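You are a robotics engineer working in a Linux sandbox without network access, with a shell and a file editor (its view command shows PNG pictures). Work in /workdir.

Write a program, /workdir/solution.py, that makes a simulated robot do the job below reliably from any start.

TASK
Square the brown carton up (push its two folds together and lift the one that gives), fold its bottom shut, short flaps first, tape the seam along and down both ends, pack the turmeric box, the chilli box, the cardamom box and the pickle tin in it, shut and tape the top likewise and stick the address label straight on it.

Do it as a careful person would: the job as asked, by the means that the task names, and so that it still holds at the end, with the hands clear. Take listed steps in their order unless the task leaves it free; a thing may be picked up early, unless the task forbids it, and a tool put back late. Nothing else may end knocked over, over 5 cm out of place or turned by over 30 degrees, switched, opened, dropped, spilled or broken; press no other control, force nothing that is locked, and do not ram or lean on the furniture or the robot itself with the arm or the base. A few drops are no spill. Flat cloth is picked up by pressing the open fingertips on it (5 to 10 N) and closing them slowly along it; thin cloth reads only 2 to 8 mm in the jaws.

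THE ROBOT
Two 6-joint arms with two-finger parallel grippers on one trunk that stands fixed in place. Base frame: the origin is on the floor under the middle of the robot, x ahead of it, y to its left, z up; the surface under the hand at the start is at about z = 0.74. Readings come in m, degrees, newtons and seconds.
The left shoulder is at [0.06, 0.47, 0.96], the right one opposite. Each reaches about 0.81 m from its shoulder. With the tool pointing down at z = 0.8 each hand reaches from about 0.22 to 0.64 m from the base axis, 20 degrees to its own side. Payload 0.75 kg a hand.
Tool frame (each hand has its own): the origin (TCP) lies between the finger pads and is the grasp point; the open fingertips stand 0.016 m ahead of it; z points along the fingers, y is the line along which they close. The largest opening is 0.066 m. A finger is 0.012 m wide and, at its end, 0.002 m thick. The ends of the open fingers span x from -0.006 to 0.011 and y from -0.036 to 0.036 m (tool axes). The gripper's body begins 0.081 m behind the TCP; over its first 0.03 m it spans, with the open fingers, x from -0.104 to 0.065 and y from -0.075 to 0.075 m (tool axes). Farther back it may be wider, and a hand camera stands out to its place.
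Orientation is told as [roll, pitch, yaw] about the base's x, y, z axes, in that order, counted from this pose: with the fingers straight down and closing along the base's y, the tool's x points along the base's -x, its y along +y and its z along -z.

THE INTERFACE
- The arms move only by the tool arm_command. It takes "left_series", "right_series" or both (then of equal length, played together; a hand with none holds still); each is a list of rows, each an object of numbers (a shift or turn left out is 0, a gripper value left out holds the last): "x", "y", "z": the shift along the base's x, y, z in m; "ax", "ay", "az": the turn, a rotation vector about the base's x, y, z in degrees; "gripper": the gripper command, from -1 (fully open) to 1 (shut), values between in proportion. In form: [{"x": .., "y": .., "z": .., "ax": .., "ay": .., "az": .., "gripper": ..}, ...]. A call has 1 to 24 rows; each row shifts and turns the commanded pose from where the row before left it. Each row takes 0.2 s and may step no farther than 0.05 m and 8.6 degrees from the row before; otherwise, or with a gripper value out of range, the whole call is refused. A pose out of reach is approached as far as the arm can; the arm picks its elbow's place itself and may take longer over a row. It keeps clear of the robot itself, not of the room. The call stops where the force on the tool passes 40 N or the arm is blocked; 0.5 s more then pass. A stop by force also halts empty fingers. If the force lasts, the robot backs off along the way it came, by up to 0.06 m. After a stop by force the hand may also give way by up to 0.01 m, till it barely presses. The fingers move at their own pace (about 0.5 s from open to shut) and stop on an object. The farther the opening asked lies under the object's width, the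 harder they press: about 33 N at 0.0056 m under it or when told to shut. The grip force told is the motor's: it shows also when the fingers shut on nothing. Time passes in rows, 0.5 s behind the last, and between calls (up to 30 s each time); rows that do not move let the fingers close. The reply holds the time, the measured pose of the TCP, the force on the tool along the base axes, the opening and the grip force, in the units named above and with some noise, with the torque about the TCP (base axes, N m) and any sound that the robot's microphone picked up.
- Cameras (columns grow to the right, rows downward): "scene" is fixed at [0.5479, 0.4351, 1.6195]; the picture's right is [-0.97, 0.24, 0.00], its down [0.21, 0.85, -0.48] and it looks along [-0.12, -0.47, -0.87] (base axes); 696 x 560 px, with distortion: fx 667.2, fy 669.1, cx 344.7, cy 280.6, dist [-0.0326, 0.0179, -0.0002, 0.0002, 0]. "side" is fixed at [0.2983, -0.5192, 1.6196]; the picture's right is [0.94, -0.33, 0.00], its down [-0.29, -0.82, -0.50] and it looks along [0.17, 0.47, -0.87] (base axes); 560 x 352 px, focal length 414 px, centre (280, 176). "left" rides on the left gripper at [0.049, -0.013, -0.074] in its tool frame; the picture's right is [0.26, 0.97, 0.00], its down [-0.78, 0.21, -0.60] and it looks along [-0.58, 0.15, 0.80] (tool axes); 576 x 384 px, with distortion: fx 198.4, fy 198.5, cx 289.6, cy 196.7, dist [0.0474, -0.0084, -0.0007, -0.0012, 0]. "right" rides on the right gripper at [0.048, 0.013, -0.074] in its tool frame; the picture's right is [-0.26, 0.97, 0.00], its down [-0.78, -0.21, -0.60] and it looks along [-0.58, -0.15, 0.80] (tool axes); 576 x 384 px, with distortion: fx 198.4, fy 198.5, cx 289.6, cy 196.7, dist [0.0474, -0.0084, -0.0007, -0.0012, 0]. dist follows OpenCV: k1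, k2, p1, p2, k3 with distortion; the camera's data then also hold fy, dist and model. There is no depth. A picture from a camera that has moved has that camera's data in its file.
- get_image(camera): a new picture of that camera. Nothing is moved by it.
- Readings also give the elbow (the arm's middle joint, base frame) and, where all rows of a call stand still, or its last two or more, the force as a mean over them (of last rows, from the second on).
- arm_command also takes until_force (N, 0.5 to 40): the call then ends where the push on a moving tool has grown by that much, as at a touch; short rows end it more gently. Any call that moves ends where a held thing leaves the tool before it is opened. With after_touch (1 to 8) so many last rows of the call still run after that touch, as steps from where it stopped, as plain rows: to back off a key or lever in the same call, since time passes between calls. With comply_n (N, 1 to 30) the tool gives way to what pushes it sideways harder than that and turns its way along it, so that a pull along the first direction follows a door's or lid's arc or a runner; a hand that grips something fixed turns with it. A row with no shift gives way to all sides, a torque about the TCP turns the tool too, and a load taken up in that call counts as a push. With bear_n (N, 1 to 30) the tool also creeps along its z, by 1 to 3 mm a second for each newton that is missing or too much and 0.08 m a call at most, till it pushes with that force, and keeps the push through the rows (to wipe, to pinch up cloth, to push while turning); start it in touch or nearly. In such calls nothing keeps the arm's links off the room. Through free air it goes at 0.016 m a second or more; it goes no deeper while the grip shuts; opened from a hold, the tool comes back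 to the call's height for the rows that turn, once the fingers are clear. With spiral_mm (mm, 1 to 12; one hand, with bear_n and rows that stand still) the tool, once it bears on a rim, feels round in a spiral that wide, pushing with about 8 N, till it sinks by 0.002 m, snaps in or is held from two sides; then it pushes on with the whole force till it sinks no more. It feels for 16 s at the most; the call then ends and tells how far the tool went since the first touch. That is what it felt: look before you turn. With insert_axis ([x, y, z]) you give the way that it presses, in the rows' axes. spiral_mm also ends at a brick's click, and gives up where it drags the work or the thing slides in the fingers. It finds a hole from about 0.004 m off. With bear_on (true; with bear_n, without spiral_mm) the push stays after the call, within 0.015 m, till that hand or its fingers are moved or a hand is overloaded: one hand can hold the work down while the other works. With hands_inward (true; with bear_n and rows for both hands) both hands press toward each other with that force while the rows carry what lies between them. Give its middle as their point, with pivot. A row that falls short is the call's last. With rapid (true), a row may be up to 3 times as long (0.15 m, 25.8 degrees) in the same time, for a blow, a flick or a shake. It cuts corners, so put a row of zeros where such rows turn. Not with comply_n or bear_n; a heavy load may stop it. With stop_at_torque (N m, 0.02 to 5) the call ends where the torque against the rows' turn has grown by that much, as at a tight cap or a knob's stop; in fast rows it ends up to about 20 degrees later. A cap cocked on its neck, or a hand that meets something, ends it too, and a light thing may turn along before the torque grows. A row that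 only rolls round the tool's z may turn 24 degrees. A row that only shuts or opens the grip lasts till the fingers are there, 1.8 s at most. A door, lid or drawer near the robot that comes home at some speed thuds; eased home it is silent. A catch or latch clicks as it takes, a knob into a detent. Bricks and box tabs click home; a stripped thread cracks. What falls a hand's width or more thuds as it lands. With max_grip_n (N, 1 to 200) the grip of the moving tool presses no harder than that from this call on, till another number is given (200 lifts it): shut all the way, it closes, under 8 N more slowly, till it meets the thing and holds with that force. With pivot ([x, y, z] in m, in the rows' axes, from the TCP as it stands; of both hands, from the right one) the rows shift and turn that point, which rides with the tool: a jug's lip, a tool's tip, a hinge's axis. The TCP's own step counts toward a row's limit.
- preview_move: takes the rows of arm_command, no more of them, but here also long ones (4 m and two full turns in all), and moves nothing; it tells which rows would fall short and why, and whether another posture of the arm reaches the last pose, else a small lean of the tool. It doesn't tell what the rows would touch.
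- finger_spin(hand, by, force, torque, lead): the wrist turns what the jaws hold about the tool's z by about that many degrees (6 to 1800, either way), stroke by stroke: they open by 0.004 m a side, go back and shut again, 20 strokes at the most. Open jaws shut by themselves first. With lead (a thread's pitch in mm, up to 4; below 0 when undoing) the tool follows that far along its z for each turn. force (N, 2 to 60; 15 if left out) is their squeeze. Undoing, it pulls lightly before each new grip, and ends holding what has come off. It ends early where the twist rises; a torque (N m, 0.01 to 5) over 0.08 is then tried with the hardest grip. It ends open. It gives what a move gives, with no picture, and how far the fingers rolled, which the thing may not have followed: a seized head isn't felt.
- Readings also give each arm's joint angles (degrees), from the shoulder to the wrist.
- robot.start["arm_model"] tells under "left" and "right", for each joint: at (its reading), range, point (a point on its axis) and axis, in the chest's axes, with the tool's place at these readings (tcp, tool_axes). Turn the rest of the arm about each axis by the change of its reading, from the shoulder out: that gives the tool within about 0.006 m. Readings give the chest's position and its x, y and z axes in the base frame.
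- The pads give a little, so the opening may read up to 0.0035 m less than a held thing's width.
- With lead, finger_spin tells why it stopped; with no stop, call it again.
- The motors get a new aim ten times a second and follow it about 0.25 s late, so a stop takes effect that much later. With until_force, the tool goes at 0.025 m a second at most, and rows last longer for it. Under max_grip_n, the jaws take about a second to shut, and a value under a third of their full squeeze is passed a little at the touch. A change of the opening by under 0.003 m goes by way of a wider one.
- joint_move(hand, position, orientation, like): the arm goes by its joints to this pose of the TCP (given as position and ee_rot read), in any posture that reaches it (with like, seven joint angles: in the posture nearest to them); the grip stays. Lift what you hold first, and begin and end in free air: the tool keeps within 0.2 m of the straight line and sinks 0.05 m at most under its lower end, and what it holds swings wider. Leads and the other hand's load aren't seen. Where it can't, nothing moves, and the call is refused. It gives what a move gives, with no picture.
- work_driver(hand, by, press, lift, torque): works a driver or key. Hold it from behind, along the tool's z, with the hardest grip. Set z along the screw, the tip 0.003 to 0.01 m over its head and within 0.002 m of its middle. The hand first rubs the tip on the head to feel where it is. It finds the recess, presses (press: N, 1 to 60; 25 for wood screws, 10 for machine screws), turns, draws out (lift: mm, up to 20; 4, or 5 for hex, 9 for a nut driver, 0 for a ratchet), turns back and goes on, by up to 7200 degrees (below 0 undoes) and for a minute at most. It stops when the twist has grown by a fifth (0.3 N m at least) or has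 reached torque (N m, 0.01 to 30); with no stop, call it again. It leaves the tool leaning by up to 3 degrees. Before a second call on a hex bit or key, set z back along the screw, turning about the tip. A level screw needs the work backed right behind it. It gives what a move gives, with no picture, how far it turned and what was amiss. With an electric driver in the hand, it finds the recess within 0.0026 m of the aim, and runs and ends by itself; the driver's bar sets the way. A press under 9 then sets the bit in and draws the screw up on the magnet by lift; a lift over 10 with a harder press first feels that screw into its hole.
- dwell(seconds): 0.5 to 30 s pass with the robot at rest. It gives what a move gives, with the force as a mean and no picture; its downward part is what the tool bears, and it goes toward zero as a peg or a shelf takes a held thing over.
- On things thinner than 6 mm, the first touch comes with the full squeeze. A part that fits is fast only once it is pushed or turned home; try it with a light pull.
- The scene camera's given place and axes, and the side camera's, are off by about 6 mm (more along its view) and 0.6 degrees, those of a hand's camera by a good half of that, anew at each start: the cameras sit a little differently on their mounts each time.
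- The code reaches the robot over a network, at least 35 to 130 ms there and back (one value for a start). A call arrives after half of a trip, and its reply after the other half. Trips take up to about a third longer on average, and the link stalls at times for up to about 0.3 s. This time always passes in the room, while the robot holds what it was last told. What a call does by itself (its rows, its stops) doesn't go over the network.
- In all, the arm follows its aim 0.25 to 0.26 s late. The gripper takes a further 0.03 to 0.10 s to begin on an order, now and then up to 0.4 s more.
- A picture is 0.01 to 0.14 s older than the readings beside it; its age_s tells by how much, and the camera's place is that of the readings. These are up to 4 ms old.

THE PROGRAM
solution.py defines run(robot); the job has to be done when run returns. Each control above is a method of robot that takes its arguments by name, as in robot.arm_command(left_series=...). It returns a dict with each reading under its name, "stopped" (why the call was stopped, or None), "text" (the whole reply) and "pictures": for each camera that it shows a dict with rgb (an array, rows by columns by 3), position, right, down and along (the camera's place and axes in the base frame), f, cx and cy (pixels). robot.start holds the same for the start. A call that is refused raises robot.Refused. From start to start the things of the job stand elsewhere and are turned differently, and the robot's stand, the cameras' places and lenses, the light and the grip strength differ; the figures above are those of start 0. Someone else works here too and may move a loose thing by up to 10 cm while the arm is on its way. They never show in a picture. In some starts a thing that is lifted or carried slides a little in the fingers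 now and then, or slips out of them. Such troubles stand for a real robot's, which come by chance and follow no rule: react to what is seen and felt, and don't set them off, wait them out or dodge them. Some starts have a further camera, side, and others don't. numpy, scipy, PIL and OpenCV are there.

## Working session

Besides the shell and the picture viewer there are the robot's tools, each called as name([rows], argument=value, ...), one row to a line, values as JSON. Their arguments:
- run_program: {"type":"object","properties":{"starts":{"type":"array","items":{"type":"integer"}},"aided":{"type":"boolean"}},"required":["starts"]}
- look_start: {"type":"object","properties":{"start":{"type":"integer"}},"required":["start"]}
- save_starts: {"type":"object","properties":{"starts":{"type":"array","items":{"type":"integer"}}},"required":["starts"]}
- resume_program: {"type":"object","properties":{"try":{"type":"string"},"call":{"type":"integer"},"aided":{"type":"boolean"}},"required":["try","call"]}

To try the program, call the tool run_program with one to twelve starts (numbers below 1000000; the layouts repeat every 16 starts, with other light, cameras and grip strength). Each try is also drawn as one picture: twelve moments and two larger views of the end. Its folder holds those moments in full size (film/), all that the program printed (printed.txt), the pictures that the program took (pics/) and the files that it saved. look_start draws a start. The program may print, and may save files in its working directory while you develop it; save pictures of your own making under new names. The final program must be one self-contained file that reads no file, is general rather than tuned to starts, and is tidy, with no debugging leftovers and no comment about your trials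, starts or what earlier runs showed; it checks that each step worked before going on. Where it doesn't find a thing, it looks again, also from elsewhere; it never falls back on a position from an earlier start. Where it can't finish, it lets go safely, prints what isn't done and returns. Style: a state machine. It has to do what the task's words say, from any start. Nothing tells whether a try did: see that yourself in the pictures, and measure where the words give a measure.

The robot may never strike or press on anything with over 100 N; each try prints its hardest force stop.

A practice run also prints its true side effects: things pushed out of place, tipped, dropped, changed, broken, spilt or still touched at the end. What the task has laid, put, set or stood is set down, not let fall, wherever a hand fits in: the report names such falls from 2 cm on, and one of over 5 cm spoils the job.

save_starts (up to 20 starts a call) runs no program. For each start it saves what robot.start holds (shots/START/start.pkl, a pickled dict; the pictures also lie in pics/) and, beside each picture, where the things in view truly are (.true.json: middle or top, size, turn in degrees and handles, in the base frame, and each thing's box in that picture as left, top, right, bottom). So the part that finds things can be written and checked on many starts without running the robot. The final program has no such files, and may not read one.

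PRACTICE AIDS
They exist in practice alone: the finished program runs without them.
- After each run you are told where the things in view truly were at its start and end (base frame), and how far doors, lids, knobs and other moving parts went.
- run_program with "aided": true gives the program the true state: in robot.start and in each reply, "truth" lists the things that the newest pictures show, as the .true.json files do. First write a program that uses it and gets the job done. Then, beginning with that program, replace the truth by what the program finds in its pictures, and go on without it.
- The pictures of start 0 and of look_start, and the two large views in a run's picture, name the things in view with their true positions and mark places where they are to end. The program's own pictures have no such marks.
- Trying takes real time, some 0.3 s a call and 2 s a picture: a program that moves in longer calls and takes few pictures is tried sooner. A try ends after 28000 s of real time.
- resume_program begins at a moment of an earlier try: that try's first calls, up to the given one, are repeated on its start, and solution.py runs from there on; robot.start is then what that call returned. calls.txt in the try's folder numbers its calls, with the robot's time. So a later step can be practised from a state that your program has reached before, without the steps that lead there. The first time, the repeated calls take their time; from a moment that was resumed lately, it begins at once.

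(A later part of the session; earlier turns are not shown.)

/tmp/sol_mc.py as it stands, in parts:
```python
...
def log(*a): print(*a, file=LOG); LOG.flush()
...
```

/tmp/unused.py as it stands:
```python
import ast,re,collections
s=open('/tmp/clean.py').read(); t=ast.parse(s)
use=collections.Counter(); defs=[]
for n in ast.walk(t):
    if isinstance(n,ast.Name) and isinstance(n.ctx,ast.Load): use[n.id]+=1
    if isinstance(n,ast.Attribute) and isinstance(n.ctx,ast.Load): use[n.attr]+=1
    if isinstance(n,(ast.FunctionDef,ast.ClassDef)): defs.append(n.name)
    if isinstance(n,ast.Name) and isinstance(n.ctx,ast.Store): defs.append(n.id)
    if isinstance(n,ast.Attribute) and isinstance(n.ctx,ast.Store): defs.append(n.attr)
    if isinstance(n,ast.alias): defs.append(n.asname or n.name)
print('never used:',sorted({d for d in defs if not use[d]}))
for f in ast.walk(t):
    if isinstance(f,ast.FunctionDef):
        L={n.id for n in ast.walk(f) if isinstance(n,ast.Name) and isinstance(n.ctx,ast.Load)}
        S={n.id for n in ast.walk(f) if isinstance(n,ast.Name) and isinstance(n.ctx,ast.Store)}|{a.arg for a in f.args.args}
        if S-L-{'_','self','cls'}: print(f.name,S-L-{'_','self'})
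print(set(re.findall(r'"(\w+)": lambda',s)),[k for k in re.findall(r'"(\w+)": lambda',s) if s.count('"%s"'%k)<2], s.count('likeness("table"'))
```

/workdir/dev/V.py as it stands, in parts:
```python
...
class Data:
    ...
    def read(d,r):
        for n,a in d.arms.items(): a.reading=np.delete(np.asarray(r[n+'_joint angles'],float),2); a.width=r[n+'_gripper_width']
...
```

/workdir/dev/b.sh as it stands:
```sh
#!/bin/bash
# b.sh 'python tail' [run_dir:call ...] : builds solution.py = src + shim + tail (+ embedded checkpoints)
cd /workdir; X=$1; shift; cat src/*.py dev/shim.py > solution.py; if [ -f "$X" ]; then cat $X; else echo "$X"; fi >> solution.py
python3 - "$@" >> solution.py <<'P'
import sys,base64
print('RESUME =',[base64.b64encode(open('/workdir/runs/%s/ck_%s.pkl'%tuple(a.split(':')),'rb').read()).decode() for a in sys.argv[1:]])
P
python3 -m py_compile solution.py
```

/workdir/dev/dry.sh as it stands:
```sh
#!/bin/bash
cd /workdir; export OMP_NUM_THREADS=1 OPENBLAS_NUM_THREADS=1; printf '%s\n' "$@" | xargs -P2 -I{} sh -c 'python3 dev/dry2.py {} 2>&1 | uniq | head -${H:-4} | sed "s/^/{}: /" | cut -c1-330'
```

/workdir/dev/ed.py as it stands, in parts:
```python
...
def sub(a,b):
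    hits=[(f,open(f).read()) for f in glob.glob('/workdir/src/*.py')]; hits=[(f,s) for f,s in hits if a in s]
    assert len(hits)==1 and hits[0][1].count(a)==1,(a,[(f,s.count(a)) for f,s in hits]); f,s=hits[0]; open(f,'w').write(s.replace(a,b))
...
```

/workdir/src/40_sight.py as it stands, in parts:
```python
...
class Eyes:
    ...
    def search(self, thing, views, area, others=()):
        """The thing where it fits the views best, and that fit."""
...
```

```bash
cd /workdir && python3 - <<'E'
import glob,re,numpy as np
tot=0
for f in sorted(glob.glob('runs/06[4-9]*/log.txt')+glob.glob('runs/07*/log.txt')):
    for l in open(f):
        m=re.search(r'sup ([\d.]+) n (\d+)',l)
        if m:
            tot+=1; s,n=float(m[1]),int(m[2])
            if n<=120 and np.interp(n,(70,120),(.5,.35))<s<=.5 or 'FallenGun' in l: print(f[5:-8],l.strip()[:170])
print(tot)
E
```

```text
073_start64 see 673 gun moved 0.5 FallenGun (363 -578) yaw 15.7 sup 0.82 n 283 doubt (4 3) cpu 0.0  | true (444 -535 769) y16.0 t0
073_start66 see 229 gun moved 0.8 FallenGun (585 -598) yaw 112.8 sup 0.46 n 151 doubt (4 5) cpu 0.3  | true (544 -513 789) y112.0 t90
073_start66 see 260 gun moved 0.6 FallenGun (605 -592) yaw 98.0 sup 0.63 n 217 doubt (4 4) cpu 0.3  | true (587 -501 789) y98.0 t90
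073_start66 see 292 gun moved 0.5 FallenGun (629 -589) yaw 83.1 sup 0.68 n 255 doubt (3 4) cpu 0.4  | true (635 -498 789) y83.0 t90
073_start67 see 256 gun moved 2.2 FallenGun (584 -673) yaw 137.0 sup 0.73 n 77 doubt (14 14) cpu 0.3  | true (527 -593 767) y137.0 t176
074_start78 see 587 gun moved 1.1 FallenGun (229 -527) yaw -55.3 sup 0.77 n 232 doubt (4 4) cpu 0.0  | true (292 -596 769) y-56.0 t0
074_start78 see 618 gun moved 0.8 FallenGun (229 -527) yaw -55.4 sup 0.76 n 244 doubt (4 4) cpu 0.0  | true (292 -596 769) y-56.0 t0
074_start78 see 650 gun moved 1.0 FallenGun (229 -527) yaw -55.3 sup 0.76 n 244 doubt (4 4) cpu 0.0  | true (292 -596 769) y-56.0 t0
074_start78 see 681 gun moved 0.8 FallenGun (229 -527) yaw -55.4 sup 0.77 n 243 doubt (4 4) cpu 0.0  | true (292 -596 769) y-56.0 t0
074_start78 see 712 gun moved 1.0 FallenGun (229 -526) yaw -55.4 sup 0.76 n 239 doubt (4 4) cpu 0.0  | true (292 -596 769) y-56.0 t0
074_start78 see 743 gun moved 1.0 FallenGun (229 -527) yaw -55.4 sup 0.75 n 236 doubt (4 4) cpu 0.0  | true (292 -596 769) y-56.0 t0
074_start78 see 774 gun moved 0.9 FallenGun (229 -527) yaw -55.4 sup 0.77 n 238 doubt (4 4) cpu 0.0  | true (292 -596 769) y-56.0 t0
074_start78 see 804 gun moved 1.0 FallenGun (229 -527) yaw -55.3 sup 0.74 n 233 doubt (4 4) cpu 0.4  | true (292 -596 769) y-56.0 t0
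074_start78 see 835 gun moved 0.9 FallenGun (229 -527) yaw -55.3 sup 0.77 n 243 doubt (4 4) cpu 0.0  | true (292 -596 769) y-56.0 t0
074_start78 see 865 gun moved 0.8 FallenGun (229 -527) yaw -55.4 sup 0.76 n 237 doubt (4 4) cpu 0.0  | true (292 -596 769) y-56.0 t0
074_start79 see 721 gun moved 1.4 FallenGun (716 -568) yaw 127.4 sup 0.57 n 199 doubt (5 5) cpu 0.4  | true (659 -495 789) y127.0 t90
074_start79 see 752 gun moved 1.9 FallenGun (779 -543) yaw 93.9 sup 0.66 n 279 doubt (4 4) cpu 0.4  | true (754 -452 770) y93.0 t3
074_start79 see 759 gun moved 5.9 FallenGun (694 -550) yaw 93.9 sup 0.78 n 323 doubt (4 3) cpu 0.0  | true (670 -459 769) y93.0 t0
074_start79 see 789 gun moved 0.6 FallenGun (693 -550) yaw 93.9 sup 0.80 n 382 doubt (3 3) cpu 0.0  | true (670 -459 769) y93.0 t0
074_start79 see 795 gun moved 90.8 FallenGun (663 -528) yaw 114.7 sup 0.71 n 320 doubt (4 4) cpu 0.4  | true (607 -451 769) y114.0 t0
074_start79 see 824 gun moved 0.6 FallenGun (663 -528) yaw 114.6 sup 0.78 n 276 doubt (3 4) cpu 0.0  | true (607 -451 769) y114.0 t0
074_start80 see 242 gun moved 0.9 FallenGun (500 -669) yaw 78.8 sup 0.64 n 216 doubt (3 6) cpu 0.4  | true (497 -570 769) y79.0 t0
074_start81 see 599 gun moved 1.2 FallenGun (794 -463) yaw 137.2 sup 0.67 n 319 doubt (4 5) cpu 0.3  | true (708 -416 769) y137.0 t0
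074_start81 see 605 gun moved 40.1 FallenGun (720 -467) yaw 148.0 sup 0.75 n 338 doubt (3 4) cpu 0.0  | true (626 -435 769) y148.0 t0
074_start81 see 635 gun moved 0.6 FallenGun (720 -466) yaw 148.0 sup 0.68 n 335 doubt (3 4) cpu 0.3  | true (626 -435 769) y148.0 t0
074_start81 see 641 gun moved 46.0 FallenGun (652 -472) yaw 159.3 sup 0.69 n 320 doubt (3 4) cpu 0.4  | true (552 -457 769) y159.0 t0
074_start81 see 670 gun moved 1.4 FallenGun (652 -471) yaw 159.5 sup 0.74 n 324 doubt (3 3) cpu 0.5  | true (552 -457 769) y159.0 t0
074_start82 see 283 gun moved 1.1 FallenGun (501 -183) yaw -44.6 sup 0.73 n 376 doubt (3 3) cpu 0.4  | true (577 -240 769) y-45.0 t0
074_start82 see 314 gun moved 1.2 FallenGun (501 -183) yaw -44.7 sup 0.75 n 374 doubt (3 3) cpu 0.4  | true (577 -240 769) y-45.0 t0
074_start82 see 345 gun moved 1.1 FallenGun (501 -183) yaw -44.7 sup 0.73 n 377 doubt (3 3) cpu 0.5  | true (577 -240 769) y-45.0 t0
074_start83 see 673 gun moved 0.6 FallenGun (659 -591) yaw 115.7 sup 0.59 n 160 doubt (5 5) cpu 0.3  | true (617 -503 789) y116.0 t90
074_start83 see 705 gun moved 2.8 FallenGun (738 -566) yaw 87.7 sup 0.77 n 249 doubt (4 4) cpu 0.0  | true (722 -467 769) y88.0 t0
074_start83 see 712 gun moved 5.4 FallenGun (649 -573) yaw 85.5 sup 0.74 n 242 doubt (4 4) cpu 0.4  | true (638 -473 769) y86.0 t0
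074_start83 see 742 gun moved 1.2 FallenGun (647 -572) yaw 85.4 sup 0.66 n 211 doubt (4 5) cpu 0.4  | true (638 -473 769) y86.0 t0
074_start84 see 309 gun moved 2.3 FallenGun (487 -853) yaw 47.4 sup 0.71 n 281 doubt (4 4) cpu 0.4  | true (539 -770 769) y47.0 t0
074_start86 see 405 gun moved 1.8 FallenGun (493 -302) yaw 76.8 sup 0.50 n 205 doubt (5 4) cpu 0.3  | true (514 -216 789) y76.0 t90
074_start86 see 437 gun moved 0.7 FallenGun (565 -310) yaw 45.0 sup 0.75 n 312 doubt (4 4) cpu 0.0  | true (619 -239 769) y44.0 t0
074_start86 see 851 gun moved 0.9 FallenGun (388 -555) yaw 15.8 sup 0.79 n 255 doubt (5 3) cpu 0.0  | true (470 -518 769) y15.0 t0
074_start87 see 486 gun moved 1.1 FallenGun (552 -214) yaw 43.2 sup 0.73 n 298 doubt (4 3) cpu 0.4  | true (604 -136 769) y43.0 t0
074_start88 see 288 gun moved 0.6 FallenGun (558 -265) yaw 120.7 sup 0.54 n 137 doubt (5 8) cpu 0.3  | true (526 -171 767) y121.0 t176
074_start88 see 673 gun moved 0.5 FallenGun (420 -596) yaw -32.1 sup 0.55 n 187 doubt (5 7) cpu 0.4  | true (505 -642 789) y-32.0 t90
074_start88 see 704 gun moved 1.9 FallenGun (363 -662) yaw -56.3 sup 0.78 n 356 doubt (3 4) cpu 0.0  | true (435 -728 769) y-56.0 t0
3622
```

```bash
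cd /workdir && cat dev/ed.py && grep -n "0.35 if self.count" -B12 -A6 src/40_sight.py && diff bak/solution_082.py solution.py; cat /tmp/g.py
```

```text
import glob
def sub(a,b):
    hits=[(f,open(f).read()) for f in glob.glob('/workdir/src/*.py')]; hits=[(f,s) for f,s in hits if a in s]
    assert len(hits)==1 and hits[0][1].count(a)==1,(a,[(f,s.count(a)) for f,s in hits]); f,s=hits[0]; open(f,'w').write(s.replace(a,b))
def redef(name,new):
    """replace a whole def (with its decorators) by new text"""
    import ast
    found=[]
    for f in glob.glob('/workdir/src/*.py'):
        s=open(f).read()
        for top in ast.parse(s).body:
            for n,full in [(top,getattr(top,'name',''))]+[(m,top.name+'.'+getattr(m,'name','')) for m in (top.body if isinstance(top,ast.ClassDef) else [])]:
                if full==name or full.endswith('.'+name): found.append((f,s,n))
    assert len(found)==1,(name,len(found)); f,s,n=found[0]; L=s.split('\n'); a=min([n.lineno]+[d.lineno for d in n.decorator_list])-1
    new=new.strip('\n'); L[a:n.end_lineno+(0 if new else 1)]=new.split('\n') if new else []; open(f,'w').write('\n'.join(L))
164-        return np.sum((pixels - marks.pixels) * marks.normals, axis=1) / marks.sigma
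165-
166-
167-class Fit(namedtuple("Fit", "values doubt support count")):
168-    """Values with their standard errors; the share of the outline in plain view, and the points, that lie on edges."""
169-
170-    @property
171-    def merit(self):
172-        return self.count * self.support
173-
174-    @property
175-    def sure(self):
176:        return self.support > (0.35 if self.count > 120 else 0.5) and self.count >= 20 and self.doubt[:2].max() < 0.003
177-
178-
179-def fit(build, start, spread, views, reaches, guess=None):
180-    """Adjust the values that `build` makes coloured solids from, till their outlines lie on edges in the views."""
181-    start, spread = np.asarray(start, float), np.asarray(spread, float)
182-    moved = np.zeros(len(start)) if guess is None else (guess - start) / spread
803,804c803,805
<         """Its hub counts only where it faces up."""
<         return super().solids(frame)[bool(self.roll):]
---
>         """Its hub counts only where it faces up; where that faces down, its steel plate covers much of it."""
>         plate = [("cover", Box(self.frame.at((0.157, -0.008, -0.028)), self.frame.axes, vec(0.095, 0.04, 0.001)))]
>         return (plate if self.roll == 180 else []) + super().solids(frame)[bool(self.roll):]
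1001c1002
<             free = self.shows(points)
---
>             free = self.shows(points) & (kind != "cover")
1003c1004
<                 if other is not solid and other_kind == kind:
---
>                 if other is not solid and other_kind in (kind, "cover"):
1266,1267c1267,1268
<         """Search the views for a thing. A good may lie behind the carton, but in it only if it has fallen."""
<         screens, others = [], []
---
>         """Search the views for a thing. A loose one may lie behind the carton; in it, only a good that has fallen."""
>         screens, others = self.carton.boxes() if isinstance(thing, (Good, Gun)) else [], []
1269d1269
<             screens = self.carton.boxes()
import glob,os,json,pickle,types,sys,time
from PIL import Image
exec(open('/workdir/solution.py').read())
D='/workdir/runs/082_start144/pics/'
def pic(f):
    j=json.load(open(f[:-3]+'json')); j['rgb']=np.asarray(Image.open(f).convert('RGB')); return j
F={int(os.path.basename(f)[:3]):f for f in sorted(glob.glob(D+'*.png'))}
class R: start=pickle.load(open('/workdir/shots/0/start.pkl','rb'))
j=Job(R); e=j.eyes; Arm.LOW=Arm.LOW-11; Arm.HIGH=Arm.HIGH+11
S=R.start; seat={}
for a in j.arms:
    t,ax=a.chain(a.reading)[2:]; p=S['pictures'][a.name]; seat[a.name]=(ax.T@(np.array(p['position'])-t), ax.T@np.column_stack([p[k] for k in ('right','down','along')]))
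def views(a,b):
    o=[]
    for n in range(a,b+1):
        if n in F:
            name=F[n].split('_')[-1][:-4]; p=pic(F[n]); cam=e.cameras[name]
            if cam.arm:
                ax=np.column_stack([p[k] for k in ('right','down','along')])@seat[name][1].T; cam.arm.point=NONE
                cam.arm.reading=[q for q in cam.arm.postures(Goal(np.array(p['position'])-ax@seat[name][0],ax)) ][0]
            o.append(View(cam,p))
    return o
j.tour=lambda s: views(1,51); j.survey(); print(j.things['gun'],[a.offset.round(1) for a in j.arms],j.table)
V=views(603,620)
g=FallenGun(.5,-.55,0,j.table.height)
for f in g.forms():
    s,fo=j.search(f,V); print(f.roll,np.round(s.values,3),'sup %.2f'%fo.support,fo.count,fo.doubt.round(4),fo.sure,[np.round(x.values,2).tolist() for x in e.guesses(f,V,f.AREA)[:4]])
j.things['carton']=Carton(.404,-.18,27,j.table.height,flaps=np.array([88.,90,52,53])); print(j.recognise('carton',V),j.carton)
def srch(t,V,scr):
    for v in V: v.screens=scr
    s,fo=e.search(t,V,t.surroundings(),[]); return '%s sup %.2f n %d %s %s'%(np.round(s.values,3),fo.support,fo.count,fo.doubt.round(4),fo.sure)
for f in g.forms(): print(f.roll,srch(f,V,j.carton.boxes()))
print([os.path.basename(F[n]) for n in F if 205<n<225])
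n=max(n for n in F if n<222 and 'right' in F[n]); W=views(n,n+2)
for scr in ([],j.carton.boxes()): print(srch(j.things['gun'],W,scr))
for n in (339,378,416,453,490,529,566):
    j.things['gun']=g; V=views(n-1,n+16); print(n,j.recognise('gun',V),np.round(j.things['gun'].values,3),j.things['gun'].roll,srch(replace(g,roll=180),V,j.carton.boxes()))
```

```bash
cd /workdir && python3 - <<'E'
exec(open('/workdir/dev/ed.py').read())
sub("""        return self.support > (0.35 if self.count > 120 else 0.5) and self.count >= 20 and self.doubt[:2].max() < 0.003""",
"""        needed = np.interp(self.count, (70, 120), (0.5, 0.35))
        return self.support > needed and self.count >= 20 and self.doubt[:2].max() < 0.003""")
E
cat src/*.py > solution.py; cp solution.py /tmp/clean.py; sed 's#/workdir/solution.py#/tmp/clean.py#' /tmp/g.py > /tmp/g2.py
(timeout 200 python3 /tmp/g2.py > /tmp/g2.out 2>&1 &) ; dev/b.sh /tmp/std.txt; H=3 timeout 240 dev/dry.sh $(seq 1000 1007) | cut -c1-200 | tail -20; cat src/*.py > solution.py; cmp solution.py /tmp/clean.py; python3 /tmp/unused.py; awk 'length>120' solution.py; cut -c1-220 /tmp/g2.out
```

```text
1001: The job is done.
1001: 1001 dry ok, t 882.4 pics 232 cpu 8 {'find_things': 1, 'make_room': 3, 'square_up': 1, 'judge_opening': 1, 'stand': 1, 'place_carton': 3, 'shut': 2, 'tape': 2, 'check_tape': 2, 'turn': 1, 'check
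1000: The job is done.
1000: 1000 dry ok, t 852.0 pics 221 cpu 9 {'find_things': 1, 'make_room': 1, 'square_up': 1, 'judge_opening': 1, 'stand': 1, 'place_carton': 3, 'shut': 2, 'tape': 2, 'check_tape': 2, 'turn': 1, 'check
1003: The job is done.
1003: 1003 dry ok, t 855.2 pics 229 cpu 8 {'find_things': 1, 'make_room': 2, 'square_up': 1, 'judge_opening': 1, 'stand': 1, 'place_carton': 3, 'shut': 2, 'tape': 2, 'check_tape': 2, 'turn': 1, 'check
1002: The job is done.
1002: 1002 dry ok, t 865.8 pics 232 cpu 10 {'find_things': 1, 'make_room': 3, 'square_up': 1, 'judge_opening': 1, 'stand': 1, 'place_carton': 3, 'shut': 2, 'tape': 2, 'check_tape': 2, 'turn': 1, 'chec
1004: The job is done.
1004: 1004 dry ok, t 838.4 pics 221 cpu 9 {'find_things': 1, 'make_room': 2, 'square_up': 1, 'judge_opening': 1, 'stand': 1, 'place_carton': 3, 'shut': 2, 'tape': 2, 'check_tape': 2, 'turn': 1, 'check
1005: The job is done.
1005: 1005 dry ok, t 863.2 pics 232 cpu 8 {'find_things': 1, 'make_room': 3, 'square_up': 1, 'judge_opening': 1, 'stand': 1, 'place_carton': 3, 'shut': 2, 'tape': 2, 'check_tape': 2, 'turn': 1, 'check
1007: The job is done.
1007: 1007 dry ok, t 856.0 pics 229 cpu 8 {'find_things': 1, 'make_room': 2, 'square_up': 1, 'judge_opening': 1, 'stand': 1, 'place_carton': 3, 'shut': 2, 'tape': 2, 'check_tape': 2, 'turn': 1, 'check
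1006: The job is done.
1006: 1006 dry ok, t 865.4 pics 232 cpu 10 {'find_things': 1, 'make_room': 3, 'square_up': 1, 'judge_opening': 1, 'stand': 1, 'place_carton': 3, 'shut': 2, 'tape': 2, 'check_tape': 2, 'turn': 1, 'chec
never used: ['_']
{'green', 'red', 'tin', 'paper', 'tape', 'card', 'dark', 'yellow'} [] 0
```

```bash
cd /workdir && for i in $(seq 1 40); do pgrep -f g2.py >/dev/null || break; sleep 3; done; cut -c1-220 /tmp/g2.out; cmp solution.py /tmp/clean.py && echo clean
```

```text
Gun(x=np.float64(0.37203265106697175), y=np.float64(-0.5396132686652048), yaw=np.float64(10.176356100070834), table=np.float64(0.7397978131834185)) [array([ 1.1,  0.3, -0.5, -2.6, -3. , -2.4]), array([-1.3, -0.1,  0.2,  
0 [  0.43   -0.602 141.849] sup 0.15 75 [0.0014 0.0012 0.7525] False [[0.45, -0.62, 135.0], [0.44, -0.61, 315.0], [0.42, -0.59, 330.0], [0.43, -0.6, 150.0]]
180 [  0.435  -0.606 140.861] sup 0.33 103 [0.0007 0.0007 0.3723] False [[0.45, -0.62, 135.0], [0.44, -0.61, 315.0], [0.44, -0.61, 330.0], [0.45, -0.62, 150.0]]
-90 [  0.444  -0.609 139.449] sup 0.09 46 [0.0017 0.0014 0.4993] False [[0.45, -0.62, 135.0], [0.44, -0.6, 315.0], [0.89, -0.94, 270.0], [0.89, -0.95, 90.0]]
90 [  0.439  -0.611 136.109] sup 0.09 43 [0.0015 0.0015 1.1317] False [[0.45, -0.62, 135.0], [0.44, -0.61, 315.0], [0.42, -0.6, 330.0], [0.43, -0.61, 150.0]]
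True Carton(x=np.float64(0.4012242990528537), y=np.float64(-0.17798814773521365), yaw=np.float64(26.243777599952832), table=np.float64(0.7397978131834185), upright=False, corner=np.float64(90.90581702236955), flaps=array
0 [  0.445  -0.601 123.768] sup 0.17 n 87 [0.0008 0.0009 0.4556] False
180 [  0.435  -0.606 140.915] sup 0.48 n 104 [0.0007 0.0007 0.3633] True
-90 [  0.442  -0.608 138.653] sup 0.13 n 53 [0.0011 0.001  0.5078] False
90 [  0.439  -0.611 136.09 ] sup 0.12 n 44 [0.0015 0.0015 1.1411] False
['206_side.png', '211_right.png', '212_scene.png', '213_side.png', '223_left.png', '224_right.png']
[ 0.372 -0.54   9.822] sup 0.43 n 113 [0.0006 0.0003 0.2909] True
[ 0.372 -0.54   9.827] sup 0.60 n 113 [0.0006 0.0003 0.2915] True
339 True [  0.435  -0.607 140.885] 180 [  0.435  -0.607 140.885] sup 0.47 n 103 [0.0007 0.0007 0.381 ] True
378 True [  0.435  -0.606 140.883] 180 [  0.435  -0.606 140.883] sup 0.47 n 101 [0.0007 0.0007 0.3908] True
416 True [  0.435  -0.607 140.949] 180 [  0.435  -0.607 140.949] sup 0.50 n 106 [0.0007 0.0007 0.3883] True
453 True [  0.435  -0.606 140.763] 180 [  0.435  -0.606 140.763] sup 0.48 n 103 [0.0007 0.0007 0.3857] True
490 True [  0.435  -0.606 140.849] 180 [  0.435  -0.606 140.849] sup 0.48 n 101 [0.0007 0.0007 0.3931] True
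529 True [  0.435  -0.606 140.93 ] 180 [  0.435  -0.606 140.93 ] sup 0.48 n 104 [0.0007 0.0007 0.3814] True
566 True [  0.435  -0.606 140.76 ] 180 [  0.435  -0.606 140.76 ] sup 0.50 n 107 [0.0007 0.0007 0.3657] True
clean
```

```bash
cd /workdir && cp solution.py bak/solution_083.py && rm -rf bak/src_083 && cp -r src bak/src_083 && grep -n "open(\|truth\|pickle\|import " solution.py; wc -l solution.py
```

```text
5:from collections import Counter, namedtuple
6:from dataclasses import dataclass, field, replace
7:from functools import lru_cache, partial
8:from itertools import product
10:import cv2
11:import numpy as np
12:from scipy.spatial.transform import Rotation
809:         "cardamom box": ("green", (0.075, 0.045, 0.03)), "pickle tin": ("tin", (0.056, 0.056, 0.042))}
2388 solution.py
```

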